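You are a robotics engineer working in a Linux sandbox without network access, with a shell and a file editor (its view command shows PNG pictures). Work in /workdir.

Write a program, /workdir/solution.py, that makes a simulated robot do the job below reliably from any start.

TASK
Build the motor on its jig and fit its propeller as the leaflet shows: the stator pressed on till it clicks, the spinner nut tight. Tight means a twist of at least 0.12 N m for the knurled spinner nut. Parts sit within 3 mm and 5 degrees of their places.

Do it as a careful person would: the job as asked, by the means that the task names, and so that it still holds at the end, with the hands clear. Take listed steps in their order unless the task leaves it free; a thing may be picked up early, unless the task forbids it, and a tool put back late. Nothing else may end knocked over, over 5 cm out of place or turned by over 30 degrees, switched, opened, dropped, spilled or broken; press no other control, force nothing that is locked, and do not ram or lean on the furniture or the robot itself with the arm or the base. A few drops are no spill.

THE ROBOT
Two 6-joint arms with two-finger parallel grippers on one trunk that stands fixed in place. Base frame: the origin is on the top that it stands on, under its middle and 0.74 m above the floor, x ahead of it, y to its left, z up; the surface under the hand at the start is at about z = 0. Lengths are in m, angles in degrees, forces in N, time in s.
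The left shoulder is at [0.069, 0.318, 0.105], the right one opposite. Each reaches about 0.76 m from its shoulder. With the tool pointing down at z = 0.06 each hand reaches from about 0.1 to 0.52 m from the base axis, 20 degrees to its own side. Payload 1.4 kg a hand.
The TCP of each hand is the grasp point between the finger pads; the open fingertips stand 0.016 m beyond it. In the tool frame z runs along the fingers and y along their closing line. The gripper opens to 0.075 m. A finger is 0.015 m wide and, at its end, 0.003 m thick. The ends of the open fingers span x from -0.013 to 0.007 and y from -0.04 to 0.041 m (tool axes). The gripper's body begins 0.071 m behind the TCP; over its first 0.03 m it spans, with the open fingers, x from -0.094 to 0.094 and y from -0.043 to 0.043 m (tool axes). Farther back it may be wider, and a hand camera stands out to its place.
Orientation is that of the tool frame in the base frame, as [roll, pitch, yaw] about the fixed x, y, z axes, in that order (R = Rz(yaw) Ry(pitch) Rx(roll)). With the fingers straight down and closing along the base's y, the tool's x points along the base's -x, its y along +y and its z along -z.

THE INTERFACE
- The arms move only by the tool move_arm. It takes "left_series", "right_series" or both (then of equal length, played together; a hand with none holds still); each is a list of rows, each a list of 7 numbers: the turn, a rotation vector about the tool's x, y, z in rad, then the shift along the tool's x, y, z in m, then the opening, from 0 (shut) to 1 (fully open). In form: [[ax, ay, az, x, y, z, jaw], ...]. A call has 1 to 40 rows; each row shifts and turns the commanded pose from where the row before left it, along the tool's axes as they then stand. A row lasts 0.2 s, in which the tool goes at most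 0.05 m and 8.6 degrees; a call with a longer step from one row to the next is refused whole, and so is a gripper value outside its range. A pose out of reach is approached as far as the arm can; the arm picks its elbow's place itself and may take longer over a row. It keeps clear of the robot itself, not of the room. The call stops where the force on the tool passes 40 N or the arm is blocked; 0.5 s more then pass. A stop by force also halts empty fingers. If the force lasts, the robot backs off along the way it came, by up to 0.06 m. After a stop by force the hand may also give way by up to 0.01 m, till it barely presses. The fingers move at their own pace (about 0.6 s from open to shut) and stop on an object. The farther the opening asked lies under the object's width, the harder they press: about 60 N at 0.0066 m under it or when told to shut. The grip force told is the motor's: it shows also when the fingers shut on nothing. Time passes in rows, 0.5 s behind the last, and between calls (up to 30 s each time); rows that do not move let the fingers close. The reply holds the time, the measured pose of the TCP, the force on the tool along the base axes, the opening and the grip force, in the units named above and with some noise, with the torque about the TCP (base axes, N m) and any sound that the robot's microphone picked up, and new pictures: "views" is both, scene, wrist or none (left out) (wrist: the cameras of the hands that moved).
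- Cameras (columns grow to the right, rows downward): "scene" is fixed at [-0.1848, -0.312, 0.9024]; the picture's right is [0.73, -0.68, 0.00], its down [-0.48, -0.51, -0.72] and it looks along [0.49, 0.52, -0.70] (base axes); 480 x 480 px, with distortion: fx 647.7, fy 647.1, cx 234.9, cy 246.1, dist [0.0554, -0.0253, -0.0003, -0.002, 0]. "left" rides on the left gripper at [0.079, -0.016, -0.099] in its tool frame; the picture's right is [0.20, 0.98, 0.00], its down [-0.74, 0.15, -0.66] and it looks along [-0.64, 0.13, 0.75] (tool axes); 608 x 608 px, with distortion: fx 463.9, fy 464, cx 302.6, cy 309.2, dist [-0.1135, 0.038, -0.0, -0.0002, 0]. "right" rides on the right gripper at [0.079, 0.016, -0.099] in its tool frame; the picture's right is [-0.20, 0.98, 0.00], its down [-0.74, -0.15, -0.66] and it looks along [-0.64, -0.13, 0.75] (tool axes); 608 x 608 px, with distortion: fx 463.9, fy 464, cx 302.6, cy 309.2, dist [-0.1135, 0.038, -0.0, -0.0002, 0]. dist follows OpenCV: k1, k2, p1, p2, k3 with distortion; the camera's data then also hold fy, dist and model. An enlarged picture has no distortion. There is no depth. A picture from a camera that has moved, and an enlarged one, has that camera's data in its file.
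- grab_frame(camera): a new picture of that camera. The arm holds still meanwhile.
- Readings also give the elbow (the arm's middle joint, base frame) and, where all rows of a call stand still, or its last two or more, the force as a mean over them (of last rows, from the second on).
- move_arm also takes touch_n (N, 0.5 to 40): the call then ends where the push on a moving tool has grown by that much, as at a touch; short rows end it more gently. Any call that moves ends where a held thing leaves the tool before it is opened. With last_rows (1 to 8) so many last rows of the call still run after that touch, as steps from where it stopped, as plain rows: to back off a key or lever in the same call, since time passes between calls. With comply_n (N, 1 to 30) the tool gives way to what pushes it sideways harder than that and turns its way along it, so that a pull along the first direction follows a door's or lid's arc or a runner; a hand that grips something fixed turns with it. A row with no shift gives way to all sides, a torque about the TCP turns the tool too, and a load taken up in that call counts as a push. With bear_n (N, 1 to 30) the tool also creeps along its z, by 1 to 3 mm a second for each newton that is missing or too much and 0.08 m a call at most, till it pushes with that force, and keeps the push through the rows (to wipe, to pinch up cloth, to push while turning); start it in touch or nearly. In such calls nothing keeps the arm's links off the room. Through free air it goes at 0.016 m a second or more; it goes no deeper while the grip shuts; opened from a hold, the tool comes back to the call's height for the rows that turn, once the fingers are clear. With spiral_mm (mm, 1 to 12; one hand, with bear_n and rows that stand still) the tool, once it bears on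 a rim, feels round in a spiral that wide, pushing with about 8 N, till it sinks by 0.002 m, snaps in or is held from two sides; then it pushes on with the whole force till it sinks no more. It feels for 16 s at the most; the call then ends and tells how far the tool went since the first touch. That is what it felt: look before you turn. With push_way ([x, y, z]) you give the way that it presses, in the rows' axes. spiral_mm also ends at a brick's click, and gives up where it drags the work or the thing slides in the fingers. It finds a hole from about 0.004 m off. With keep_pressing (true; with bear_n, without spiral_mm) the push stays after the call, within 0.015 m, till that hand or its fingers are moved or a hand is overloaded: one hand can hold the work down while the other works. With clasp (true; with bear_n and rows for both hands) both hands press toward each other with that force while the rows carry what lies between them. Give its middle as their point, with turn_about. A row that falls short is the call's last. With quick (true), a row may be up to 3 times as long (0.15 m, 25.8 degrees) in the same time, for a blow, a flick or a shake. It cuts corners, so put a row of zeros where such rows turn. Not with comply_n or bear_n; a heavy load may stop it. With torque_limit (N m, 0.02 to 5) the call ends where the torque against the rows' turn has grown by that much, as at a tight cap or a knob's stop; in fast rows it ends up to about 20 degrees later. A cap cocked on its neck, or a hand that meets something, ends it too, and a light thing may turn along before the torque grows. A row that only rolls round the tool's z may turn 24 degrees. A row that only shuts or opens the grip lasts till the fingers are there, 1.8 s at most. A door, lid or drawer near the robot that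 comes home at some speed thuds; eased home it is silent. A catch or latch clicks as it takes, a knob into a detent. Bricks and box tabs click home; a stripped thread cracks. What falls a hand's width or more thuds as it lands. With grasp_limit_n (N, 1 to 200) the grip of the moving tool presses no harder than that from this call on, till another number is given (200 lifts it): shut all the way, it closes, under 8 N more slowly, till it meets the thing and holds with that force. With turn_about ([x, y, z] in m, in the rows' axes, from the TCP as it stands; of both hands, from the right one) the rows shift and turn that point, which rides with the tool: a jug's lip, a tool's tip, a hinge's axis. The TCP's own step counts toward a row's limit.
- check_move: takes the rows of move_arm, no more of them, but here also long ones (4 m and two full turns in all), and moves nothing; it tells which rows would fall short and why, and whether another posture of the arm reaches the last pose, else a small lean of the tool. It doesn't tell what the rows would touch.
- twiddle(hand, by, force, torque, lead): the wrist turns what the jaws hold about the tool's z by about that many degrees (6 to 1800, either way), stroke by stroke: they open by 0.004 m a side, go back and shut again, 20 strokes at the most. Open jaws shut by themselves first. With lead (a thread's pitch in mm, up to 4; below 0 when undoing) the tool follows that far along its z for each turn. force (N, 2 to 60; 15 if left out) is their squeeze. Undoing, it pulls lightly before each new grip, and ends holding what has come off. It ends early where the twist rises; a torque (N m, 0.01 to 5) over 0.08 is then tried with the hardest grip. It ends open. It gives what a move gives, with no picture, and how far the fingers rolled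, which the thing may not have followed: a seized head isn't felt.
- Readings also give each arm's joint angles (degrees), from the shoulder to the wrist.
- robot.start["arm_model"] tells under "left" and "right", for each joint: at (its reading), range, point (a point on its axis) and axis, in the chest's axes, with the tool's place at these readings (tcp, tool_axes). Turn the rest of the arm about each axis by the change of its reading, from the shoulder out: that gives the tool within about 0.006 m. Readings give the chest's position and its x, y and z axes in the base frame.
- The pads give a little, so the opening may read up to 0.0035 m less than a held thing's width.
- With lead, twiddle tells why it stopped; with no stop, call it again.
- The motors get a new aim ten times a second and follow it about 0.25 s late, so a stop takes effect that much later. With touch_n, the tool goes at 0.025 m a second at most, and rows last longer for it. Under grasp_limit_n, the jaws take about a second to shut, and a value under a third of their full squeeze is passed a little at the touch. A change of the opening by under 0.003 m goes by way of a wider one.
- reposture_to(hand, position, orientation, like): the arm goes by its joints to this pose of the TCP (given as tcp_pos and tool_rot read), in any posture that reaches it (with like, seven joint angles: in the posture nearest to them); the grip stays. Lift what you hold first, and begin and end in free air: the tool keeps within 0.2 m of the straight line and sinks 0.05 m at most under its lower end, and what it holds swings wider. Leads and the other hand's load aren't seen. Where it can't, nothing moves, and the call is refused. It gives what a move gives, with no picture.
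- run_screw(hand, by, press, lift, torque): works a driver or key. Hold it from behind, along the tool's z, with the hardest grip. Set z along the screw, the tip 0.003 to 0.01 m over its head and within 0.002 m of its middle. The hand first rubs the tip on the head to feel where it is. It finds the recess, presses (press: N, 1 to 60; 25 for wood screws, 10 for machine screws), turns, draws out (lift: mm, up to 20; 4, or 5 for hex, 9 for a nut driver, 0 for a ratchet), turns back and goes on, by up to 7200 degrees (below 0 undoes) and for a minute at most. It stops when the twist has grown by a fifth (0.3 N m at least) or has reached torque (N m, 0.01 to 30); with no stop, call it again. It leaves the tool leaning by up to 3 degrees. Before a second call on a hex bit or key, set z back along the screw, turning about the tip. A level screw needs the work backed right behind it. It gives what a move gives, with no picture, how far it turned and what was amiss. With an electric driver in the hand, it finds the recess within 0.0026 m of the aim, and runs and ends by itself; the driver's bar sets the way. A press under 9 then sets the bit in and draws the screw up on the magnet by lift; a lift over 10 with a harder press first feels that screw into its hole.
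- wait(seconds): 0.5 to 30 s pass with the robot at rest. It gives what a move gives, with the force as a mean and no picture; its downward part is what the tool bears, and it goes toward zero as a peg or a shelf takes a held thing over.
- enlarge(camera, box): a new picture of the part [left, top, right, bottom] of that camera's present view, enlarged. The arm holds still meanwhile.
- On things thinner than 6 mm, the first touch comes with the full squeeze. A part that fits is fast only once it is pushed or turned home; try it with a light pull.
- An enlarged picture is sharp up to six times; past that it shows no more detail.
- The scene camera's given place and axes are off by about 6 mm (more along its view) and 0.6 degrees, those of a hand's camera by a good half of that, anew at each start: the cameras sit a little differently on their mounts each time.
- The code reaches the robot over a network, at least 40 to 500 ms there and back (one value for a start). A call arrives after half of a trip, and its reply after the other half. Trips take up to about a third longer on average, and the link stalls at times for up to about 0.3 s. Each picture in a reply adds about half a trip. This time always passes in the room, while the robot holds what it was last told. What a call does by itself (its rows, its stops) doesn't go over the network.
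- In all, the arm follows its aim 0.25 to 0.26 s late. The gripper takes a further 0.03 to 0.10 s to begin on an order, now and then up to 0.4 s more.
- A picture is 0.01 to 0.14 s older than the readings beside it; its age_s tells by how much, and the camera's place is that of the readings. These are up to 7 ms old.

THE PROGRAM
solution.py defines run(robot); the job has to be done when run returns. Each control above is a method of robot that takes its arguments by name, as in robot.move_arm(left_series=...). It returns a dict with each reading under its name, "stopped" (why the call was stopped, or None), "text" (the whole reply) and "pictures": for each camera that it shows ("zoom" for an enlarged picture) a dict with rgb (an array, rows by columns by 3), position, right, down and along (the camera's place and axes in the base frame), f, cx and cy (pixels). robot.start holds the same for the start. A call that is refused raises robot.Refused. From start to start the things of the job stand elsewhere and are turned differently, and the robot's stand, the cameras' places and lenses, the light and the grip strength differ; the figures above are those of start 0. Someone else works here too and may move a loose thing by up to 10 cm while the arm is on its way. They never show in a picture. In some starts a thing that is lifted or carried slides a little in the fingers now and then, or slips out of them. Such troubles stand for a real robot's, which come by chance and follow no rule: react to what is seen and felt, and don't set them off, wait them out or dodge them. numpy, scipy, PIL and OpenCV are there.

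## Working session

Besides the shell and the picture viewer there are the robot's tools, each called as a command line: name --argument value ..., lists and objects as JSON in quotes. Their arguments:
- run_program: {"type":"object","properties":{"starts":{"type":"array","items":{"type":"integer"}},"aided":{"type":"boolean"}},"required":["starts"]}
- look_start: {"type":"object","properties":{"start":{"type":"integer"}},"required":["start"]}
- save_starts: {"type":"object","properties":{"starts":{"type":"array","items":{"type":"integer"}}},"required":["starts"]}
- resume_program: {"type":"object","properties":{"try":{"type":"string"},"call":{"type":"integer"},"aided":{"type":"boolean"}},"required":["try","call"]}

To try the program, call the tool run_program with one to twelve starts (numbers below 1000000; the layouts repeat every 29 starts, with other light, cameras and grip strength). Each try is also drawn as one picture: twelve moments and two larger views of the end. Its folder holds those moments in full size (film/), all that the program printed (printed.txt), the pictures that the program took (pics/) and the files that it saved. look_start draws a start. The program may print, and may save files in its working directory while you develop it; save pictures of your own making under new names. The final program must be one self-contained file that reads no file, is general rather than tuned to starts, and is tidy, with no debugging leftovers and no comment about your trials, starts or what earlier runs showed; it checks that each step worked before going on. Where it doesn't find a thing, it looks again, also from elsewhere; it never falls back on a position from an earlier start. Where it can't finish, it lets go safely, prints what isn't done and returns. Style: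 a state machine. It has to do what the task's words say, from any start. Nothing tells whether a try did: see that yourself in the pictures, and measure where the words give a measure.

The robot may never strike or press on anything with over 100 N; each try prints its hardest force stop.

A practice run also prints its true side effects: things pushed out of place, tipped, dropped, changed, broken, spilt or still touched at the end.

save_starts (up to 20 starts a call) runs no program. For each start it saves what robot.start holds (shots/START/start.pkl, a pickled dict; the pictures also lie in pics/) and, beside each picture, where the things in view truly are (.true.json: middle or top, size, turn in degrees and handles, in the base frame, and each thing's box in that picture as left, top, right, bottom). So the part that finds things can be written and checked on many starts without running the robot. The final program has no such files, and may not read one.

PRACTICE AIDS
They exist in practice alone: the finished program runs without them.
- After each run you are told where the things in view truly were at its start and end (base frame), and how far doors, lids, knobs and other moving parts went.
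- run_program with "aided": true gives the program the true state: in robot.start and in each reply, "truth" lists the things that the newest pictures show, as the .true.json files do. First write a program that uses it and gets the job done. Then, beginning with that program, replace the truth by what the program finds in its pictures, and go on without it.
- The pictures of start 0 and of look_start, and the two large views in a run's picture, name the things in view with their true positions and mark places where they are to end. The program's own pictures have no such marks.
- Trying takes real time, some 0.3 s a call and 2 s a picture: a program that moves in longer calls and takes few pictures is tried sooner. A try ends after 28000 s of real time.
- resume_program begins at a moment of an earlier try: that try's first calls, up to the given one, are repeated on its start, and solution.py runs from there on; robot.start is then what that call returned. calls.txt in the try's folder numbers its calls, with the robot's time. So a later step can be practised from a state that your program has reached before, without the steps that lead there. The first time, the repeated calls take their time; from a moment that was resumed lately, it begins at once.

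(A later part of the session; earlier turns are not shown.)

```bash
cd /workdir; cat src/c_shapes.py src/d_arm.py
```

```text
# ---------------------------------------------------------------- the gripper

def fingertips():
    """The outline of the fully open fingertips, in the tool's frame."""
    shape = Shape(0.4)
    for side in (-1, 1):
        inward = np.array([0.0, -side, 0.0])
        for start, end, outward, weight in (
                ((4.25, 0.0, 14.7), (-4.05, 0.0, 14.7), inward, 2),
                ((-7.05, 0.0, 13.06), (-20.98, 0.05, -2.3), inward, 1),
                ((5.57, 3.18, 12.7), (5.5, 6.06, -3.3), -inward, 1),
                ((5.05, 0.15, 14.7), (5.05, 0.75, 14.7), UP, 5),
                ((5.25, 1.3, 15.2), (5.25, 1.9, 15.2), UP, 5)):
            ends = [(x, side * (37.5 + y), z) for x, y, z in (start, end)]
            shape.line(*ends, -LIGHT, outward, weight)
    return shape


@lru_cache(maxsize=None)
def gripper(opening):
    """What the fingers, so many millimetres apart, and the palm hide from the hand's camera."""
    shape = Shape(1.0).solid(block((-100, 30), (-100, 100), (-110, -64)))
    tip = [(6, -0.3, 15.8), (-6, -0.3, 15.8), (6, 3.5, 15.8), (-6, 3.5, 15.8)]
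    knee = [(7.5, -0.3, -12), (-29, -0.3, -12), (7.5, 8.5, -12), (-29, 8.5, -12)]
    root = [(13, 0, -66), (-64, 0, -66), (13, 30, -66), (-64, 30, -66)]
    for side in (-1, 1):
        for corners in (tip + knee, knee + root):
            shape.solid(Hull([(x, side * (opening / 2 + y), z) for x, y, z in corners]))
    return shape


@lru_cache(maxsize=None)
def hand_sections(opening):
    """Points on the fingertips, fingers, palm, camera and gripper body, in the tool's frame."""
    def fingers(*layers):
        return [(x, side * (opening / 2 + y), z) for z, back, front, thickness in layers
                for x in np.linspace(back, front, 3) for y in (0, thickness) for side in (-1, 1)]

    sections = (fingers((16, -6, 6, 3.5), (2, -17, 7, 6), (-12, -29, 7.5, 8.5)),
                fingers((-12, -29, 7.5, 8.5), (-32, -55, 9, 12), (-52, -92, 10, 16), (-66, -94, 10, 16)),
                product((-90, -44, 2), (-45, 0, 45), (-68, -88)),
                product((20, 65, 94), (-30, 30), (-85, -113)),
                np.vstack([ring(32, z, 6) - (44, 0, 0) for z in (-90, -130, -166)]))
    return [np.array(list(points)) * MM for points in sections]


WRIST_HOUSING = np.array(list(product((-155, -85), (-30, 30), (-125, -195)))) * MM


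# ---------------------------------------------------------------- the parts, each with z = 0 at its underside

def turned(angle, x, y, z):
    c, s = np.cos(angle * DEG), np.sin(angle * DEG)
    return c * x - s * y, s * x + c * y, z


def square(half):
    return [(half, -half), (half, half), (-half, half), (-half, -half)]


def jig_shape():
    shape = Shape(2.5, 90).outline(square(59.7), 6.6, -LIGHT, side=FAR).flank((42, 10), (42, 32), YELLOW)
    shape.circle(42.0, 34.0, YELLOW, side=FAR).circle(42.1, 34.6, LIGHT, side=NEAR, weight=0.5)
    shape.circle(42.0, 8.0, LIGHT, side=NEAR)
    for at in square(49.5):
        shape.circle(3.86, 8.4, LIGHT, at)
    for angle in range(0, 360, 90):
        shape.flank((2.1, 36), (2.1, 41), -YELLOW, turned(angle, 33, 0, 0)[:2])
    shape.band('cream', 0.8, 22, 35).band('cream', 0.8, 37, 35).band('black', 0.35, 53, 7).band('mat', 0.3, 95, 0)
    shape.patches('black', 0.55, [*ring(62, 7, 4, 45), *ring(66, 7, 4, 33), *ring(66, 7, 4, 57)])
    return shape.solid(Barrel(41.5, 8, 33.5), block((-59, 59), (-59, 59), (0, 7)))


def foot_shape(rim=ANY, holes=True):
    shape = Shape(1.5, 90).circle(12.47, 27.65).circle(9.71, 27.05).flank((12.47, 14), (12.47, 26))
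    shape.circle(14.5, 11.1, side=FAR).flank((14.5, 5), (14.5, 9))
    for angle in range(0, 360, 90):
        hole = turned(angle, 33, 0, 0)[:2]
        if holes:
            shape.circle(2.32, 4, ANY, hole, weight=2)
        shape.circle(6.35, 4, rim, hole, (angle - 85, angle + 85)).circle(21.94, 4, rim, arc=(angle + 22, angle + 68))
        shape.line(turned(angle, 22, -6.5, 4), turned(angle, 33, -6.5, 4), rim)
        shape.line(turned(angle, 33, 6.5, 4), turned(angle, 22, 6.5, 4), rim)
    shape.band('steel', 0.7, 18, 4).band('mat', 0.5, 46, 0)
    shape.patches('steel', 0.7, ring(27, 4, 4)).patches('mat', 0.5, ring(33, 0, 4, 45))
    shape.solid(block((-38, 38), (-6, 6), (0, 3.6)), block((-6, 6), (-38, 38), (0, 3.6)))
    return shape.solid(Barrel(12.1, 0, 27.4, 10.2), Barrel(14.1, 0, 10.8, 10.2), Barrel(21.5, 0, 3.6))


def seat_shape():
    """The jig with the foot on it."""
    return jig_shape().include(foot_shape(-YELLOW, holes=False), 35)


def bearing_shape():
    shape = Shape(0.6).circle(7.94, 5.85, WARM).circle(5.37, 5.85, -WARM)
    shape.circle(9.14, 6.25, side=FAR).circle(9.42, 0.58, side=NEAR).flank((9.42, 0.6), (9.42, 5.4))
    return shape.band('seal', 0.5, 6.7, 6).band('mat', 0.2, 32, -5).solid(Barrel(9.2, 0, 5.6, 3.8))


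def spacer_shape():
    shape = Shape(0.6).circle(9.39, 7.61, YELLOW, side=FAR).circle(9.39, 0.3, YELLOW, side=NEAR)
    shape.circle(6.49, 7.61, side=NEAR).flank((9.29, 0.6), (9.29, 7.3), YELLOW)
    return shape.band('brass', 0.5, 7.8, 8).band('backdrop', 0.5, 16, 4).band('mat', 0.2, 32, -5).solid(Barrel(9.1, 0, 7.4, 6.7))


def stator_shape():
    shape = Shape(1.0, 30).circle(14.75, 14, weight=0.5).circle(12.85, 13.95).circle(12.85, 0.45, side=FAR)
    for angle in range(0, 360, 30):
        shape.line(turned(angle, 22.3, -4, 12.26), turned(angle, 22.3, 4, 12.26), side=NEAR)
        shape.line(turned(angle, 20.5, -3, 13.75), turned(angle, 20.5, 3, 13.75), WARM)
        shape.line(turned(angle, 14.95, 2.5, 13.75), turned(angle, 14.95, -2.5, 13.75), WARM)
    shape.band('copper', 0.5, 17.8, 14).band('mat', 0.3, 32, 0)
    return shape.solid(Barrel(20.0, 0, 13.5, 13.2), Barrel(21.9, 1, 12, 13.2))


def bell_shape():
    shape = Shape(1.5, 60).circle(27, 31, side=FAR).circle(27, 19.4, side=NEAR).flank((27, 4), (27, 30))
    shape.circle(11.06, 34.8).flank((3.1, 37), (3.1, 53), WARM, weight=2)
    for angle in range(0, 360, 60):
        shape.circle(4.94, 31, ANY, turned(angle, 17.6, 0, 0)[:2])
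    shape.band('teal', 0.7, 24.5, 31).band('mat', 0.2, 40, 0)
    return shape.solid(Barrel(26.6, 3, 30.5), Barrel(10.6, 30, 34.4), Barrel(2.6, 33, 54))


# Along a blade: distance from the hub's middle, half the chord, and rise of the high edge.
BLADE = ((14, 5.9, 3.5), (48, 12.4, 4.0), (80, 10.7, 2.5), (107, 7.9, 1.26), (118, 6.2, 0.9), (127, 2.0, 0.3))


def blade_edges():
    return [[(end * side * half, end * out, 5 - side * rise) for out, half, rise in BLADE] for end in (-1, 1) for side in (-1, 1)]


def hub_shape():
    """The propeller, as it is measured from close by."""
    shape = Shape(0.6).circle(11.0, 9.9, side=NEAR).circle(3.33, 9.6)
    for arc in ((-45, 45), (135, 225)):
        shape.circle(11.0, 9.7, -LIGHT, arc=arc, side=FAR).circle(10.85, 0.0, -LIGHT, arc=arc, side=NEAR)
    return shape.solid(Barrel(10.5, 0, 9.5, 3.7))


def propeller_shape():
    shape, edges = Shape(2.5, 180).include(hub_shape(), 0), np.array(blade_edges())
    for edge in edges:
        for start, end in zip(edge, edge[1:-1]):
            shape.line(start, end, -LIGHT if abs(end[1]) < 110 else ANY, np.array([np.sign(end[0]), 0.0, 0.0]))
    for end in (-1, 1):
        shape.line((-7, end * 107, 5), (7, end * 107, 5), -LIGHT, np.array([0.0, end, 0.0]), weight=3)
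    shape.band('black', 0.7, 7.5, 10).band('mat', 0.3, 55, -10)
    shape.patches('black', 0.85, [(0, y, 5) for y in (-95, -75, -50, -25, 25, 50, 75, 95)])
    shape.patches('mat', 0.5, list(product((-22, 22), (-95, -60, 60, 95), (5,))))
    return shape.patches('cream', 0.0, [(0, y, 5) for y in (-120, -112, 112, 120)])


def blades_shape():
    """What the propeller hides."""
    edges = np.array(blade_edges())
    return hub_shape().solid(*(Hull(blade[:, k:k + 2].reshape(-1, 3) * (1.15, 1, 1))
                               for blade in (edges[:2], edges[2:]) for k in range(len(BLADE) - 1)))


def washer_shape():
    shape = Shape(0.6).circle(10.98, 4.65, WARM, side=FAR).circle(10.98, 0.37, WARM, side=NEAR)
    shape.circle(3.23, 4.65, side=NEAR).flank((10.9, 0.6), (10.9, 4.4), WARM)
    return shape.band('red', 0.7, 7, 5).band('mat', 0.2, 32, -5).solid(Barrel(10.6, 0, 4.5, 3.7))


def nut_shape():
    shape = Shape(0.8).circle(11, 12, side=NEAR).circle(11, 0.0, side=NEAR).flank((11, 1), (11, 11))
    shape.flank((11, 12), (9.14, 17)).flank((9.14, 17), (7.2, 21.5)).circle(2.0, 26.3)
    shape.band('steel', 0.7, 6, 12).band('mat', 0.75, 24, 8).band('mat', 0.6, 32, 8)
    return shape.solid(Barrel(10.5, 0, 11.5), Barrel(8.5, 11, 17), Barrel(6, 17, 21))


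class Kind:
    """A kind of part. It is described in millimetres and degrees.

    level: about where its underside lies before it is used.
    width, tips: what the fingers span, and the range of heights over its underside at which they may end.
    mouth, catch: the height of its underside as it meets the motor, and how much lower it is surely on its way.
    lean: how far the hand may lean while fitting it.
    shape, outline, cover: how it looks from close by and from afar, and what it hides.
    """

    def __init__(self, name, shape, radius, height, level=0, width=0, tips=(0, 0), mouth=0, catch=0, lean=0,
                 clear=0.5, outline=None, cover=None):
        self.name, self.shape, self.outline, self.cover = name, shape, outline or shape, cover or shape
        self.radius, self.height, self.level = radius * MM, height * MM, level * MM
        self.width, self.tips, self.leeway = width * MM, np.mean(tips) * MM, np.ptp(tips) / 2 * MM
        self.mouth, self.catch = mouth * MM, catch * MM
        self.lean, self.clear = lean * DEG, clear
        self.skin = np.vstack([ring(radius, 0, 6), ring(radius, height, 6)]) * MM


JIG = Kind('jig', jig_shape(), 70, 43, clear=0.4)
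SEAT = Kind('jig with the foot', seat_shape(), 56, 63, clear=0.3)
FOOT = Kind('motor foot', foot_shape(), 39.5, 28, width=25, tips=(12, 20), mouth=43, catch=3, lean=15)
BEARING = Kind('bearing', bearing_shape(), 9.5, 6, level=10, width=19, tips=(1.7, 3.7), mouth=63, catch=1, lean=9)
SPACER = Kind('brass spacer', spacer_shape(), 9.5, 8, level=10, width=19, tips=(2.2, 5.6), mouth=63, catch=1.3, lean=9)
STATOR = Kind('stator', stator_shape(), 23, 14, width=45, tips=(0, 7), mouth=62.5, catch=1.5, lean=12)
BELL = Kind('rotor bell', bell_shape(), 27, 54.5, width=54, tips=(12, 22), mouth=63, catch=8, lean=15, clear=0.42)
PROPELLER = Kind('propeller', hub_shape(), 11, 10, level=12, width=22, tips=(0, 7), mouth=91.5, catch=3.5, lean=18,
                 outline=propeller_shape(), cover=blades_shape())
WASHER = Kind('red washer', washer_shape(), 11, 5, level=10, width=22, tips=(0, 2.8), mouth=91.5, catch=3, lean=12)
NUT = Kind('spinner nut', nut_shape(), 11, 26, width=22, tips=(2.5, 9.5), mouth=91.5, lean=12, clear=0.62)
PROPELLER.skin = np.vstack([PROPELLER.skin, np.reshape(blade_edges(), (-1, 3)) * MM])
PARTS = (FOOT, BEARING, SPACER, STATOR, BELL, PROPELLER, WASHER, NUT)
RINGS = (BEARING, SPACER, WASHER)

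# The leaflet's steps, each with the height of the part's underside when it is home.
STEPS = ((FOOT, 0.035), (BEARING, 0.043), (SPACER, 0.049), (BEARING, 0.057), (STATOR, 0.046),
         (BELL, 0.037), (PROPELLER, 0.072), (WASHER, 0.082), (NUT, 0.087))


# ---------------------------------------------------------------- the arms

FULL_OPENING = 0.075
FINGERTIP = 15.8 * MM
SAG = 0.01
OCTAHEDRON = np.vstack([np.eye(3), -np.eye(3)])


class Trouble(Exception):
    """A step did not work out."""


def tipped(point, axes):
    """The tool's pose with those axes and the fingertips at the point."""
    return pose(point - axes[:, 2] * FINGERTIP, axes)


def holding(hold, point, yaw, axis=UP):
    """The tool's pose, facing along yaw, that stands a part held at hold on the point."""
    axes = fingers_down(yaw)
    axes = turn_between(axes @ hold[:3, 2], axis) @ axes
    return pose(point - axes @ hold[:3, 3], axes)


def facing(tool):
    return np.arctan2(tool[1, 1], tool[0, 1]) - np.pi / 2


class Link:
    """The robot, with its newest readings and the sounds that it has heard."""

    def __init__(self, robot):
        self.robot, self.state, self.heard = robot, dict(robot.start), set()

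    def call(self, control, **arguments):
        try:
            reply = getattr(self.robot, control)(**arguments)
        except self.robot.Refused as refusal:
            raise Trouble(f'{control} was refused: {refusal}') from refusal
        self.state.update(reply)
        self.heard.update(sound for sound in ('snap', 'crack') if sound in reply.get('text', ''))
        return reply


class Arm:
    """One arm with its camera.

    tool is the measured pose, corrected for the joints' offsets. aim is where the tool would be
    if nothing were in its way: the joints are soft, so it presses with about 1 N for each
    millimetre that the aim lies beyond what it touches.
    """

    def __init__(self, link, side):
        self.link, self.side, self.outward = link, side, 1 if side == 'left' else -1
        self.base = np.array([0.06, 0.3 * self.outward, 0.105])
        self.opening = min(self.reading('grip_width'), FULL_OPENING)
        self.offsets = np.zeros(6)
        self.lens = View(link.call('grab_frame', camera=side)['pictures'][side])
        self.mount = inverse(self.read_pose()) @ self.lens.frame
        self.aim, self.parked = self.tool, False
        self.held, self.hold = None, None

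    def reading(self, name):
        return self.link.state[f'{self.side}_{name}']

    def read_pose(self):
        return pose(self.reading('tcp_pos'), Rotation.from_euler('xyz', self.reading('tool_rot'), degrees=True).as_matrix())

    def corrected(self, read):
        return from_polar(self.base, to_polar(self.base, read) + self.offsets)

    def polar(self, tool):
        """The polar pose that the motors read when the tool is there."""
        return to_polar(self.base, tool) - self.offsets

    @property
    def tool(self):
        return self.corrected(self.read_pose())

    def azimuth(self, point):
        return np.arctan2(point[1] - self.base[1], point[0] - self.base[0])

    def slack(self, tool):
        return polar_slack(self.polar(tool))

    def raised(self, azimuth, lean=32 * DEG, roll=0.0):
        """A pose with the upper arm nearly upright and the hand high and close in."""
        joints = (azimuth, -10 * DEG, 108 * DEG - lean, 82 * DEG, 0.0, roll)
        return from_polar(self.base, joints_polar(joints) + self.offsets)

    def grips(self, kind):
        return abs(self.reading('grip_width') - kind.width + 1.5 * MM) < 3.5 * MM

    # -- the room that it takes

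    def hand(self, tool):
        """Groups of points on the hand and on what it holds."""
        opening = self.held.width if self.held else self.opening
        groups = [carry(tool, points) for points in hand_sections(round(opening / MM))]
        return groups + [carry(tool @ self.hold, self.held.skin)] if self.held else groups

    def lowest(self, tool):
        return np.vstack(self.hand(tool))[:, 2].min()

    def limbs(self, tool):
        """The shoulder, the elbow, and groups of points on the wrist and the forearm."""
        polar = to_polar(self.base, tool)
        out, lift, pitch = level_way(polar[0]), polar_joints(polar)[0][1], polar[3]
        shoulder = self.base + SHOULDER_OUT * out
        elbow = shoulder + UPPER_ARM * (np.sin(lift) * out + np.cos(lift) * UP)
        wrist = self.base + (polar[1] - WRIST_LINK * np.sin(pitch)) * out + (polar[2] - WRIST_LINK * np.cos(pitch)) * UP
        housing = carry(from_polar(self.base, polar * (1, 1, 1, 1, 1, 0)), WRIST_HOUSING)
        return shoulder, elbow, [housing, (np.linspace(elbow, wrist, 4)[:, None] + 0.035 * OCTAHEDRON).reshape(-1, 3)]

    def solids(self, tool):
        shoulder, elbow, groups = self.limbs(tool)
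        upper = (np.array([shoulder - UP * 0.1, shoulder, elbow])[:, None] + 0.05 * OCTAHEDRON).reshape(-1, 3)
        return [Hull(points / MM) for points in self.hand(tool) + groups + [upper]]

    # -- moving

    def play(self, rows, **options):
        """Gives whether the torque limit ended the move; any other stop is trouble."""
        rows = [[*map(float, row), float(self.opening / FULL_OPENING)] for row in rows]
        for first in range(0, len(rows), 40):
            stopped = self.link.call('move_arm', **{f'{self.side}_series': rows[first:first + 40]}, **options)['stopped']
            if stopped:
                self.aim = shifted(self.tool, -UP * SAG)
                if 'torque_limit' in options and 'torque' in stopped:
                    return True
                raise Trouble(f'the {self.side} arm was stopped: {stopped}')
        return False

    def way(self, start, goal, stride):
        """Poses that lead from start to goal, sweeping about the arm's base, a row's step apart."""
        ends = to_polar(self.base, start), to_polar(self.base, goal)
        trial = [from_polar(self.base, polar) for polar in np.linspace(*ends, 7)]
        steps = [inverse(a) @ b for a, b in zip(trial, trial[1:])]
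        count = 6 * max(max(np.linalg.norm(step[:3, 3]) / stride, np.linalg.norm(spin_vector(step[:3, :3])) / (7.5 * DEG))
                        for step in steps)
        return [from_polar(self.base, polar) for polar in np.linspace(*ends, int(count) + 2)[1:]]

    def follow(self, *legs, **options):
        """Lead the aim through legs of (goal, stride)."""
        poses = [self.aim]
        for goal, stride in legs:
            poses += self.way(poses[-1], goal, stride)
        read = [from_polar(self.base, self.polar(there)) for there in poses]
        steps = [inverse(a) @ b for a, b in zip(read, read[1:])]
        self.aim, self.parked = poses[-1], False
        return self.play([[*spin_vector(step[:3, :3]), *step[:3, 3]] for step in steps], **options)

    def move(self, *goals, stride=0.035):
        """Go through the goals in free air, making up for where the tool has come to rest."""
        self.aim = self.tool
        self.follow(*((goal, stride) for goal in goals))

    def settle(self, goal, stride=0.035):
        self.move(goal, stride=stride)
        self.move(goal, stride=stride)

    def push(self, *shifts, stride=0.0017):
        self.follow(*((shifted(self.aim, shift), stride) for shift in np.cumsum(shifts, axis=0)))

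    def relax(self):
        self.follow((self.tool, 0.005))

    def ease(self):
        """After a descent, take the weight off the joints' friction, so that a jolt won't let the tool sink."""
        self.push(UP * 0.004 * apart(self.tool[:3, 3], self.base), stride=0.005)

    def tap(self, shift, lift, drop, twist=0.0):
        """Rise, shift and come down, always from the same side so that the joints' friction repeats."""
        aside = 0.004 * level_way(self.azimuth(self.aim[:3, 3]) + np.pi / 2)
        top = shifted(swung(self.aim, self.aim[:3, 3], UP * twist), shift * (1, 1, 0) + UP * lift)
        self.follow((shifted(self.aim, 0.7 * lift * UP), 0.01), (shifted(top, aside), 0.01), (shifted(top, aside), 0.01),
                    (top, 0.002), (shifted(top, -drop * UP), 0.0017))

    def lower_to(self, point, tolerance):
        """Work the tool down onto the point against the joints' friction."""
        for _ in range(8):
            miss = point - self.tool[:3, 3]
            aside = np.hypot(miss[0], miss[1]) > 0.002
            if not aside and abs(miss[2]) < tolerance:
                break
            if aside or miss[2] > 0:
                self.tap(miss, 0.009, 0.0085 - miss[2])
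            else:
                self.push(UP * miss[2] * (0.7 if miss[2] < -0.002 else 1.0), stride=0.002)

    def set_jaws(self, opening):
        self.opening = float(np.clip(opening, 0, FULL_OPENING))
        self.play([np.zeros(6)])

    # -- looking

    def screens(self):
        return [(gripper(round(self.reading('grip_width') / MM)), self.tool)]

    def look(self):
        return View(self.link.call('grab_frame', camera=self.side)['pictures'][self.side], self.tool @ self.mount)

    def look_at(self, point, radius):
        """An enlarged picture that takes in a ball of that radius about the point."""
        self.lens.frame, size = self.tool @ self.mount, self.lens.size
        half = np.clip(radius * self.lens.scale(point), size / 11, size / 2)
        middle = np.clip(self.lens.project(point), half, size - half)
        box = [int(edge) for edge in (*(middle - half), *(middle + half))]
        return View(self.link.call('enlarge', camera=self.side, box=box)['pictures']['zoom'], self.lens.frame)

    def calibrate_camera(self):
        """Find where the camera sits on the hand from its view of the open fingertips."""
        self.set_jaws(FULL_OPENING)
        tips = [carry(self.tool, (-0.003, side * FULL_OPENING / 2, 0.008)) for side in (-1, 1)]
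        views = [self.look_at(tip, 0.017) for tip in tips]
        for view in views:
            view.frame = self.mount
        shape, depths = fingertips(), np.arange(-14, 15) * 0.7 * MM
        found = scan(views[0], shape, [pose()], lattice(0.011, 0.5 * MM, depths), grain=0.4 * MM)[0]
        ray = unit(carry(found, (0, -FULL_OPENING / 2, 0.014)) - self.mount[:3, 3])
        found = scan(views[1], shape, [found], np.outer(np.arange(-80, 81) * 0.25 * MM, ray), grain=0.4 * MM)[0]
        found, support, _ = fit(views, shape, found, (0.005,) * 3 + (0.002,) * 3, reach=0.8 * MM, prior=pose())
        if support > 0.5:
            self.mount = inverse(found) @ self.mount
        return support > 0.5


def calibrate_arms(arms, looks, jig):
    """Set the arms' offsets so that all looks of (arm, read pose, jig in the tool's frame) agree on one level jig."""
    usual = np.array([1.5 * DEG, 5 * MM, 5 * MM, 3 * DEG, 2.5 * DEG, 3 * DEG])

    def misses(values):
        for arm, offsets in zip(arms, values[3:].reshape(-1, 6)):
            arm.offsets = offsets * usual
        out = [values[3:]]
        for arm, read, seen in looks:
            frame, far = arm.corrected(read) @ seen, (np.linalg.norm(seen[:3, 3] - arm.mount[:3, 3]) / 0.25) ** 2
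            out += [(frame[:3, 3] - (*values[:2], 0)) / (1.2 * MM * far), frame[:2, 2] / (0.25 * DEG * far),
                    [wrap(heading(frame) - values[2], np.pi / 2) / (0.4 * DEG * far)]]
        return np.concatenate(out)

    start = np.concatenate([jig[:2, 3], [heading(jig)], *(arm.offsets / usual for arm in arms)])
    best = least_squares(misses, start, loss='soft_l1', f_scale=2.0).x
    misses(best)
    return upright(*best[:2], 0, best[2])
```

```bash
cd /workdir; cat src/e_bench.py
```

```text
# ---------------------------------------------------------------- the bench

CELL = 0.005
CELLS = np.dstack([*np.meshgrid(np.arange(-0.4, 1.0, CELL), np.arange(-1.1, 1.1, CELL), indexing='ij'), np.zeros((280, 440))])
COARSE = CELLS[3::6, 3::6].reshape(-1, 3)
MAST = Hull([*ring(58, 0, 8), *ring(58, 95, 8), *(ring(34, 600, 8) - (170, 0, 0))])
LEAFLET_WIDTH, LEAFLET_PROFILE = 0.42, ((0, 0), (0.141, 0.265), (0.193, 0))


def cell_of(points):
    """Where the points lie in the maps of the bench."""
    index = np.clip(np.rint((points[..., :2] - CELLS[0, 0, :2]) / CELL).astype(int), 0, np.array(CELLS.shape[:2]) - 1)
    return index[..., 0], index[..., 1]


class Sighting:
    def __init__(self, kind, frame, merit):
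        self.kind, self.frame, self.merit = kind, frame, merit

    @property
    def place(self):
        return self.frame[:3, 3]

    @property
    def rank(self):
        """A small thing seen within a large one is likely a bit of it."""
        return self.merit + 2 * self.kind.outline.radius

    def overlaps(self, other):
        return apart(self.place, other.place) < (0.03 if self.kind is other.kind else max(self.kind.radius, other.kind.radius))


class Bench:
    """What the pictures have told about the bench: bare mat, the leaflet, and where things lie.

    doubt is how far a thing may seem to lie off its level, through errors in the cameras' places.
    """

    def __init__(self, doubt):
        self.doubt = doubt
        self.weight, self.mat, self.paper = np.zeros((3, *CELLS.shape[:2]))
        self.bare = np.zeros(CELLS.shape[:2], bool)
        self.searched = np.zeros(len(COARSE))
        self.sightings, self.mistakes, self.leaflet = [], [], None
        self.fence = self.trace_fence()

    def digest(self, view, screens, kinds, farthest=0.62):
        plain = view.in_plain_sight(screens)
        self.map_ground(view, plain)
        self.searched += (1 - self.searched) * 0.8 * self.coverage(view, view.in_plain_sight(screens, 32))
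        for kind in kinds:
            for guess in spot(view, kind.outline, kind.level, plain, farthest):
                if not self.behind_leaflet(guess[None, :3, 3], view.eye)[0]:
                    self.examine(view, screens, kind, guess)

    def examine(self, view, screens, kind, guess):
        shape = kind.outline
        told = any(turning for *_, turning in shape.faces)
        turns = np.array([-1, 0, 1]) * shape.turns[1] if told else shape.turns
        tilt = 0.015 + 2 * self.doubt
        slack = (0.008, 0.008, self.doubt, tilt, tilt, 0.08 if shape.symmetry else 0.001)
        frame, support, share = locate(view, shape, [guess @ upright(0, 0, 0, turn) for turn in turns],
                                       0.003 + shape.radius / 10, slack, screens)
        if support * min(1.0, share / 0.7) > 0.42:
            self.note(Sighting(kind, frame, support - 0.3 * np.linalg.norm(view.eye - frame[:3, 3])))

    def note(self, new):
        """Keep a sighting unless a better one, or a mistake, lies at the same place."""
        rivals = [old for old in self.sightings if old.overlaps(new)]
        mistakes = [old for old in self.mistakes if old.kind is new.kind and old.overlaps(new)]
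        if all(old.rank < new.rank for old in rivals + mistakes):
            self.sightings = [old for old in self.sightings if old not in rivals] + [new]

    def best(self, kind):
        return max((seen for seen in self.sightings if seen.kind is kind), key=lambda seen: seen.merit, default=None)

    def forget(self, place, radius):
        self.sightings = [seen for seen in self.sightings if apart(seen.place, place) > radius]

    def search_anew(self, place):
        self.searched[apart(COARSE, place) < 0.25] = 0

    # -- the ground

    def map_ground(self, view, plain):
        pixels, sight = view.project(CELLS), view.eye - CELLS
        distance = np.linalg.norm(sight, axis=-1)
        weight = view.sample(plain, pixels) * (sight @ view.frame[:3, 2] < -0.5 * distance) * view.eye[2] / distance ** 3
        mat = view.sample(view.paint('mat'), pixels)
        self.weight += weight
        self.mat += weight * mat
        self.paper += weight * view.sample(view.paint('cream'), pixels)
        self.bare = np.where(weight > 8, mat, self.bare | (mat & (weight > 0.2)))
        self.fence = self.trace_fence()

    def trace_fence(self):
        """The room over the bench as far as it has been seen, and between the arms."""
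        solid = cv2.erode(np.uint8(self.mat > 0.5 * self.weight), np.ones((7, 7), np.uint8))
        corners = [*CELLS[::3, ::3][solid[::3, ::3] > 0], *product((0.0, 0.4), (-0.3, 0.3), (0.0,))]
        return ConvexHull(np.array(corners)[:, :2]).equations

    def beyond_fence(self, points):
        return (points[..., :2] @ self.fence[:, :2].T + self.fence[:, 2]).max(-1)

    def room(self):
        """For each cell, how far it is to the nearest place that is not known to be bare mat."""
        bare = cv2.morphologyEx(np.uint8(self.bare), cv2.MORPH_CLOSE, np.ones((2, 2), np.uint8))
        room = cv2.distanceTransform(bare, cv2.DIST_L2, 5) * CELL
        for seen in self.sightings:
            if seen.merit > 0.35:
                room = np.minimum(room, apart(CELLS, seen.place) - seen.kind.radius)
        return room

    def strip_way(self, place):
        """The direction of the strip that a ring lies on, if it does."""
        cells = CELLS[(self.paper > 0.4 * self.weight) & (apart(CELLS, place) < 0.055)]
        if len(cells) < 35 or np.sum(apart(cells, place) < 0.02) < 5:
            return None
        way = np.linalg.eigh(np.cov(cells[:, :2].T))[1][:, 1]
        return np.arctan2(way[1], way[0])

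    def coverage(self, view, plain):
        """How well a view shows each of the coarse cells."""
        sight = view.eye - COARSE
        distance = np.linalg.norm(sight, axis=1)
        shown = view.sample(plain, view.project(COARSE)) & view.shows(view.project(COARSE), 28)
        shown &= (sight @ view.frame[:3, 2] < -0.5 * distance) & (distance < 0.62)
        shown[shown] = ~(self.behind_leaflet(COARSE[shown], view.eye) | MAST.hides(COARSE[shown], view.eye))
        return shown * np.clip((0.66 - distance) / 0.2, 0, 1)

    # -- the leaflet

    def behind_leaflet(self, points, eye):
        return self.leaflet.hides(points, eye) if self.leaflet else np.zeros(len(points), bool)

    def find_leaflet(self, jig):
        """Look in the maps for its lower edge, with mat before it and at its ends and paper behind it."""
        mat, paper = (cv2.blur(share / (self.weight + 0.05), (3, 3)) for share in (self.mat, self.paper))
        near = [cv2.dilate(np.uint8(share > 0.5), np.ones((7, 7), np.uint8)) > 0 for share in (mat, paper)]
        middles = CELLS[::2, ::2][(near[0] & near[1] & (apart(CELLS, jig) < 0.5))[::2, ::2]]
        if not len(middles):
            return False
        along = np.linspace(-0.47, 0.47, 15) * LEAFLET_WIDTH
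        before = np.array([(-0.015, y, 0) for y in along])
        behind = np.array([(x, y, 0) for x in (0.015, 0.04) for y in along])
        beside = np.array([(0.008, side * (LEAFLET_WIDTH / 2 + y), 0) for side in (-1, 1) for y in (0.012, 0.03, 0.05)])
        yaws, scores = np.arange(-100, 101, 2) * DEG, []
        for yaw in yaws:
            front, back, ends = (cell_of(middles[:, None] + points @ spin(UP * yaw).T) for points in (before, behind, beside))
            scores.append(mat[front].mean(1) * (paper - mat)[back].mean(1) + 0.1 * (mat - paper)[ends].mean(1))
        scores = np.array(scores)
        if scores.max() < 0.4:
            return False
        corners = [(x, side * LEAFLET_WIDTH / 2, z) for x, z in LEAFLET_PROFILE for side in (-1, 1)]
        likely = [carry(upright(*middles[k], yaws[row]), corners) for row, k in np.argwhere(scores > scores.max() - 0.012)]
        self.leaflet = Hull(np.vstack(likely) / MM)
        self.sightings = [seen for seen in self.sightings if self.leaflet.gap(seen.place + UP * 0.02) > 0]
        return True
```

```bash
cd /workdir; cat src/f_plan.py
```

```text
# ---------------------------------------------------------------- choosing poses and routes

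CRUISE = 0.075
REACH_MARGIN = 3


def cheapest(options, what):
    """The best of some (cost, ...) options, without its cost."""
    cost, *best = min(options, key=lambda option: option[0], default=(np.inf,))
    if not np.isfinite(cost):
        raise Trouble(f'there is no {what}')
    return best[0] if len(best) == 1 else best


class Planner:
    """Poses and routes that are within reach and keep clear of what is known."""

    def __init__(self, arms):
        self.arms, self.bench = arms, Bench(doubt=0.036)
        self.jig, self.motor = None, []
        self.visited = []

    def other(self, arm):
        return self.arms[1 - self.arms.index(arm)]

    def obstacles(self, arm, spare=None, at_once=False):
        """Pairs of a solid and the distance to keep from it; what stands at spare is left out.

        The other arm counts if it is parked, or if there will be no parking it first.
        """
        other, found = self.other(arm), [(MAST, 0.03)]
        if other.parked or at_once:
            found += [(solid, 0.025) for solid in other.solids(other.tool)]
        if self.bench.leaflet:
            found.append((self.bench.leaflet, 0.035))
        things = [(seen.kind, seen.frame) for seen in self.bench.sightings if seen.merit > 0.35]
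        if self.jig is not None:
            found.append((Hull(carry(self.jig, np.array(list(product((-60, 60), (-60, 60), (-9, 8)))) * MM) / MM), 0.006))
            found.append((Barrel(42, 0, 41, at=self.jig[:2, 3] / MM), 0.006))
            things += [(kind, self.jig @ frame) for kind, frame in self.motor]
        for kind, frame in things:
            if kind is not JIG and (spare is None or apart(frame[:3, 3], spare) > 0.015):
                found.append((Hull(carry(frame, kind.skin) / MM), 0.012))
        return found

    def crowding(self, arm, tool, obstacles):
        """Zero in the clear, about one at a touch, and more beyond."""
        hand = np.vstack(arm.hand(tool))
        shoulder, elbow, groups = arm.limbs(tool)
        points = np.vstack([hand, *groups])
        gaps = [solid.gap(points).min() / margin for solid, margin in obstacles]
        gaps.append((distance_to_line(hand, arm.base - UP * 0.1, arm.base).min() - 0.045) / 0.02)
        gaps.append((distance_to_line(hand, shoulder, elbow).min() - 0.035) / 0.02)
        gaps.append((0.07 - self.bench.beyond_fence(points).max()) / 0.04)
        return float(np.sum(np.maximum(1 - np.array(gaps), 0) ** 2))

    # -- routes

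    def aloft(self, arm, tool, height, inward=0.0):
        """The nearest pose over the tool's with all of the hand and its load that high."""
        out = level_way(arm.azimuth(tool[:3, 3]))
        for pull, lean in product(inward + np.arange(0, 0.3, 0.025), np.arange(0, 41, 4) * DEG):
            there = shifted(swung(tool, tool[:3, 3], np.cross(out, UP) * lean), -out * pull)
            there = shifted(there, UP * max(height - arm.lowest(there), 0))
            if arm.slack(there) > REACH_MARGIN:
                return there
        return arm.raised(arm.polar(tool)[0], roll=np.clip(arm.polar(tool)[5], -1.9, 1.9))

    def route(self, arm, goal):
        """Poses to pass through on the way to the goal."""
        start, obstacles = arm.tool, self.obstacles(arm, at_once=True)
        routes = [[], [arm.raised(arm.polar(end)[0], roll=arm.polar(end)[5]) for end in (start, goal)]]
        for height, inward in product(CRUISE + np.array([0.005, 0.04, 0.08]), (0.0, 0.07, 0.14)):
            over = [self.aloft(arm, end, height) for end in (start, goal)]
            drawn = [self.aloft(arm, end, height, inward) for end in (start, goal) if inward]
            routes.append([over[0], *drawn, over[1]])
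        options = []
        for stops in routes:
            ends = [start, *stops, goal]
            poses = [there for a, b in zip(ends, ends[1:]) for there in arm.way(a, b, 0.03)]
            cost = 0.02 * len(poses)
            for there in poses:
                away = min(apart(there[:3, 3], end[:3, 3]) for end in (start, goal))
                low = min(CRUISE - arm.lowest(there), 2 * (away - 0.01))
                cost += self.crowding(arm, there, obstacles) + (max(low, 0) / 0.015) ** 2 + max(1 - arm.slack(there), 0) / 2
                if options and cost > min(option[0] for option in options):
                    break
            options.append((cost, stops))
        return cheapest(options, 'route')

    def travel(self, arm, goal):
        stride = 0.025 if arm.held else 0.035
        stops = self.route(arm, goal)
        if stops:
            arm.move(*(stop for stop in stops for _ in range(2)), stride=stride)
        arm.settle(goal, stride)

    def park(self, arm):
        if not arm.parked:
            obstacles = self.obstacles(arm, at_once=True)
            options = [(self.crowding(arm, arm.raised(turn * DEG * arm.outward), obstacles) + abs(turn - 20) / 400,
                        arm.raised(turn * DEG * arm.outward)) for turn in range(-40, 41, 10)]
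            self.travel(arm, cheapest(options, 'place to park'))
            arm.parked = True

    # -- places to look from

    def next_view(self, focus, radius):
        """The arm and the raised pose that show most of what is not yet searched about the focus."""
        reach = np.min([apart(COARSE, arm.base) for arm in self.arms], axis=0)
        need = (1 - self.bench.searched) * (0.15 + np.exp(-(apart(COARSE, focus) / radius) ** 2))
        need *= (reach > 0.06) & ((reach < 0.54) | (apart(COARSE, focus) < radius / 2)) & (COARSE[:, 0] > -0.12)
        need *= np.where(self.bench.beyond_fence(COARSE) < 0.1, 1.0, 0.3)
        options = []
        for arm in self.arms:
            obstacles, now = self.obstacles(arm), arm.polar(arm.tool)
            arm.lens.frame = arm.mount
            plain = arm.lens.in_plain_sight([(gripper(round(FULL_OPENING / MM)), pose())], 32)
            for choice in product(range(-120, 121, 15), (32, 20, 5) if self.bench.leaflet else (32,), (-112, 0, 112)):
                tool = arm.raised(*np.array(choice) * DEG)
                if (arm, choice) not in self.visited and self.crowding(arm, tool, obstacles) < 0.1:
                    arm.lens.frame = tool @ arm.mount
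                    effort = 1 + 0.12 * abs(choice[0] * DEG - now[0]) + 0.06 * abs(choice[2] * DEG - now[5]) + 0.2 * arm.parked
                    options.append((-need @ self.bench.coverage(arm.lens, plain) / effort, arm, choice, tool))
        arm, choice, tool = cheapest(options, 'place left to look from')
        self.visited.append((arm, choice))
        return arm, tool

    def viewpoint(self, arm, point, distance, turn=0.0):
        """A pose, with the hand turned about that far, whose camera has the point in the clear part of its picture."""
        azimuth, obstacles, options = arm.azimuth(point), self.obstacles(arm), []
        inside = arm.mount[:3, 3] * (1, 0, 1) + distance * np.array([-np.sin(24 * DEG), 0, np.cos(24 * DEG)])
        for yaw, lean in product(np.arange(-100, 101, 20) * DEG, np.arange(-20, 70, 5) * DEG):
            axes = spin(np.cross(level_way(azimuth), UP) * lean) @ fingers_down(azimuth + yaw)
            tool = pose(point - axes @ inside, axes)
            if arm.slack(tool) > REACH_MARGIN:
                eye = carry(tool, arm.mount[:3, 3])
                hidden = self.bench.behind_leaflet(point[None], eye)[0] or MAST.hides(point[None], eye)[0]
                cost = 10 * self.crowding(arm, tool, obstacles) + 5 * hidden + max(0.06 - arm.lowest(tool), 0) / 0.005
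                options.append((cost + 1.5 * abs(yaw - turn) + abs(lean) + np.arccos(unit(eye - point)[2]) ** 2, tool))
        return cheapest(options, 'place to look from')

    # -- places to take hold and to let go

    def fitting(self, arm, kind, hold, obstacles):
        """The cost and the yaw of the best pose from which a part held like that can be fitted."""
        azimuth, options = arm.azimuth(self.jig[:3, 3]), [(np.inf, 0.0)]
        point = carry(self.jig, (0, 0, kind.mouth + 0.014))
        yaws = azimuth + np.arange(-100, 101, 10) * DEG
        if kind is FOOT:
            square = azimuth + wrap(heading(self.jig) - heading(holding(hold, point, azimuth) @ hold), np.pi / 2)
            yaws = square + np.array([-1, 0, 1]) * np.pi / 2
        for yaw in yaws:
            tool = holding(hold, point, yaw)
            if arm.slack(tool) > REACH_MARGIN:
                turn = abs(yaw - azimuth - (50 * DEG if kind is NUT else 0))
                options.append((3 * self.crowding(arm, tool, obstacles) + 0.15 * turn + 1 / arm.slack(tool), yaw))
        return min(options)

    def grasp(self, arm, kind, frame, to_fit):
        """The cost and the tool's axes of the best grasp; to_fit asks that it also serves at the jig."""
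        point = carry(frame, (0, 0, kind.tips))
        azimuth, obstacles = arm.azimuth(point), self.obstacles(arm, spare=point)
        along = heading(frame) + np.pi / 2 if kind is PROPELLER else self.bench.strip_way(point) if kind in RINGS else None
        yaws = np.arange(-110, 111, 10) * DEG + (azimuth if along is None else 0)
        if along is not None:
            yaws = along + np.add.outer((0, np.pi), np.array([-15, -8, 0, 8, 15]) * DEG).ravel()
        options, opening = [(np.inf, None)], arm.opening
        arm.opening = min(kind.width + 0.02, FULL_OPENING)
        for lean in np.arange(-30, 37, 3) * DEG:
            extra = 0.0
            if to_fit:
                hold = inverse(tipped(UP * kind.tips, fingers_down(0, lean)))
                extra = self.fitting(arm, BELL if kind is FOOT else kind, hold, [])[0] if abs(lean) <= kind.lean + 1e-6 else np.inf
                if kind is NUT and np.isfinite(extra):
                    extra += 1 - np.ptp(self.stroke(arm, lean, [])) / np.pi
            for yaw in yaws if np.isfinite(extra) else ():
                tool = tipped(point, fingers_down(yaw, lean))
                slack = min(arm.slack(tool), arm.slack(shifted(tool, UP * 0.022)))
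                if slack > REACH_MARGIN:
                    cluttered = 1 - self.bench.bare[cell_of(arm.hand(tool)[0])].mean()
                    askew = 0.1 * abs(wrap(yaw - azimuth)) if along is None else abs(wrap(yaw - along, np.pi))
                    cost = 3 * self.crowding(arm, tool, obstacles) + 0.5 * cluttered + askew + 2 * abs(lean) + 1 / slack
                    options.append((cost + extra, tool[:3, :3]))
        arm.opening = opening
        return min(options, key=lambda option: option[0])

    def resting_place(self, arm, builder):
        """A pose that stands the held part on bare mat where the builder can take it well."""
        room, obstacles, options = self.bench.room(), self.obstacles(arm), []
        places = CELLS[::4, ::4].reshape(-1, 3)
        places = places[(np.abs(apart(places, builder.base) - 0.3) < 0.1) & (np.abs(apart(places, arm.base) - 0.33) < 0.16)]
        costs = 30 * np.maximum(arm.held.radius + 0.05 - room[cell_of(places)], 0) + 2 * np.abs(apart(places, builder.base) - 0.3)
        costs += 0.7 * apart(places, arm.tool[:3, 3])
        for index, turn in product(np.argsort(costs)[:120], np.arange(-100, 101, 20) * DEG):
            tool = holding(arm.hold, places[index], arm.azimuth(places[index]) + turn)
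            tool = shifted(tool, -UP * arm.lowest(tool))
            if min(arm.slack(tool), arm.slack(shifted(tool, UP * 0.025))) > REACH_MARGIN:
                tight = np.maximum(0.02 - room[cell_of(carry(tool @ arm.hold, arm.held.skin))], 0).max() / 0.01
                options.append((costs[index] + tight + 3 * self.crowding(arm, tool, obstacles) + 0.1 * abs(turn), tool))
        return cheapest(options, 'room to set the part down')

    # -- turning the nut

    def on_nut(self, yaw, lean):
        return tipped(carry(self.jig, (0, 0, NUT.mouth + NUT.tips)), fingers_down(yaw, lean))

    def stroke(self, arm, lean, obstacles):
        """The first and the last yaw of the longest clockwise turn that the hand can make on the nut."""
        best, first = (0.0, 0.0), None
        for yaw in arm.azimuth(self.jig[:3, 3]) + np.arange(105, -106, -7) * DEG:
            tool = self.on_nut(yaw, lean)
            if arm.slack(tool) > REACH_MARGIN and self.crowding(arm, tool, obstacles) < 0.25:
                first = yaw if first is None else first
                best = max(best, (first, yaw), key=np.ptp)
            else:
                first = None
        return best

    def best_stroke(self, arm):
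        """The lean, the first and the last yaw for turning the nut."""
        obstacles = self.obstacles(arm, spare=self.jig[:3, 3], at_once=True)
        strokes = [(lean, *self.stroke(arm, lean, obstacles)) for lean in np.arange(0, 16, 3) * DEG]
        return cheapest([(last - first + 3 * lean, lean, first, last) for lean, first, last in strokes
                         if first - last > 40 * DEG], 'room to turn the nut')

    def bracing(self, holder, builder):
        """The level way along which, and the axes with which, shut fingertips can press on the bell's side."""
        middle, options = carry(self.jig, (0, 0, 0.054)), []
        obstacles = self.obstacles(holder, spare=middle)
        lean, first, last = self.best_stroke(builder)
        turning = [[(solid, 0.025) for solid in builder.solids(self.on_nut(yaw, lean))] for yaw in np.linspace(first, last, 7)]
        for turn, dip, roll in product(range(-60, 61, 10), range(20, 51, 5), (-100, -80, 80, 100)):
            way = level_way(holder.azimuth(middle) + turn * DEG)
            axes = spin(UP * (holder.azimuth(middle) + turn * DEG)) @ spin((0, (90 + dip) * DEG, 0)) @ spin(UP * roll * DEG)
            tools = [tipped(middle - way * (BELL.radius + away), axes) for away in (0.0, 0.04)]
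            if min(holder.slack(tool) for tool in tools) > REACH_MARGIN:
                in_the_way = np.mean([min(self.crowding(holder, tools[0], solids), 1) for solids in turning])
                low = max(0.045 - np.vstack(holder.hand(tools[0])[1:])[:, 2].min(), 0) / 0.01
                cost = 3 * sum(self.crowding(holder, tool, obstacles) for tool in tools) + 4 * in_the_way + low ** 2
                options.append((cost + abs(turn) / 100 + dip / 60 + 0.7 * self.blade_over(way), way, axes))
        return cheapest(options, 'way to hold the bell')

    def blade_over(self, way):
        """Whether a blade is where a hand would come along that way."""
        return abs(way @ (self.jig @ dict(self.motor)[PROPELLER])[:3, 1]) > np.cos(40 * DEG)
```

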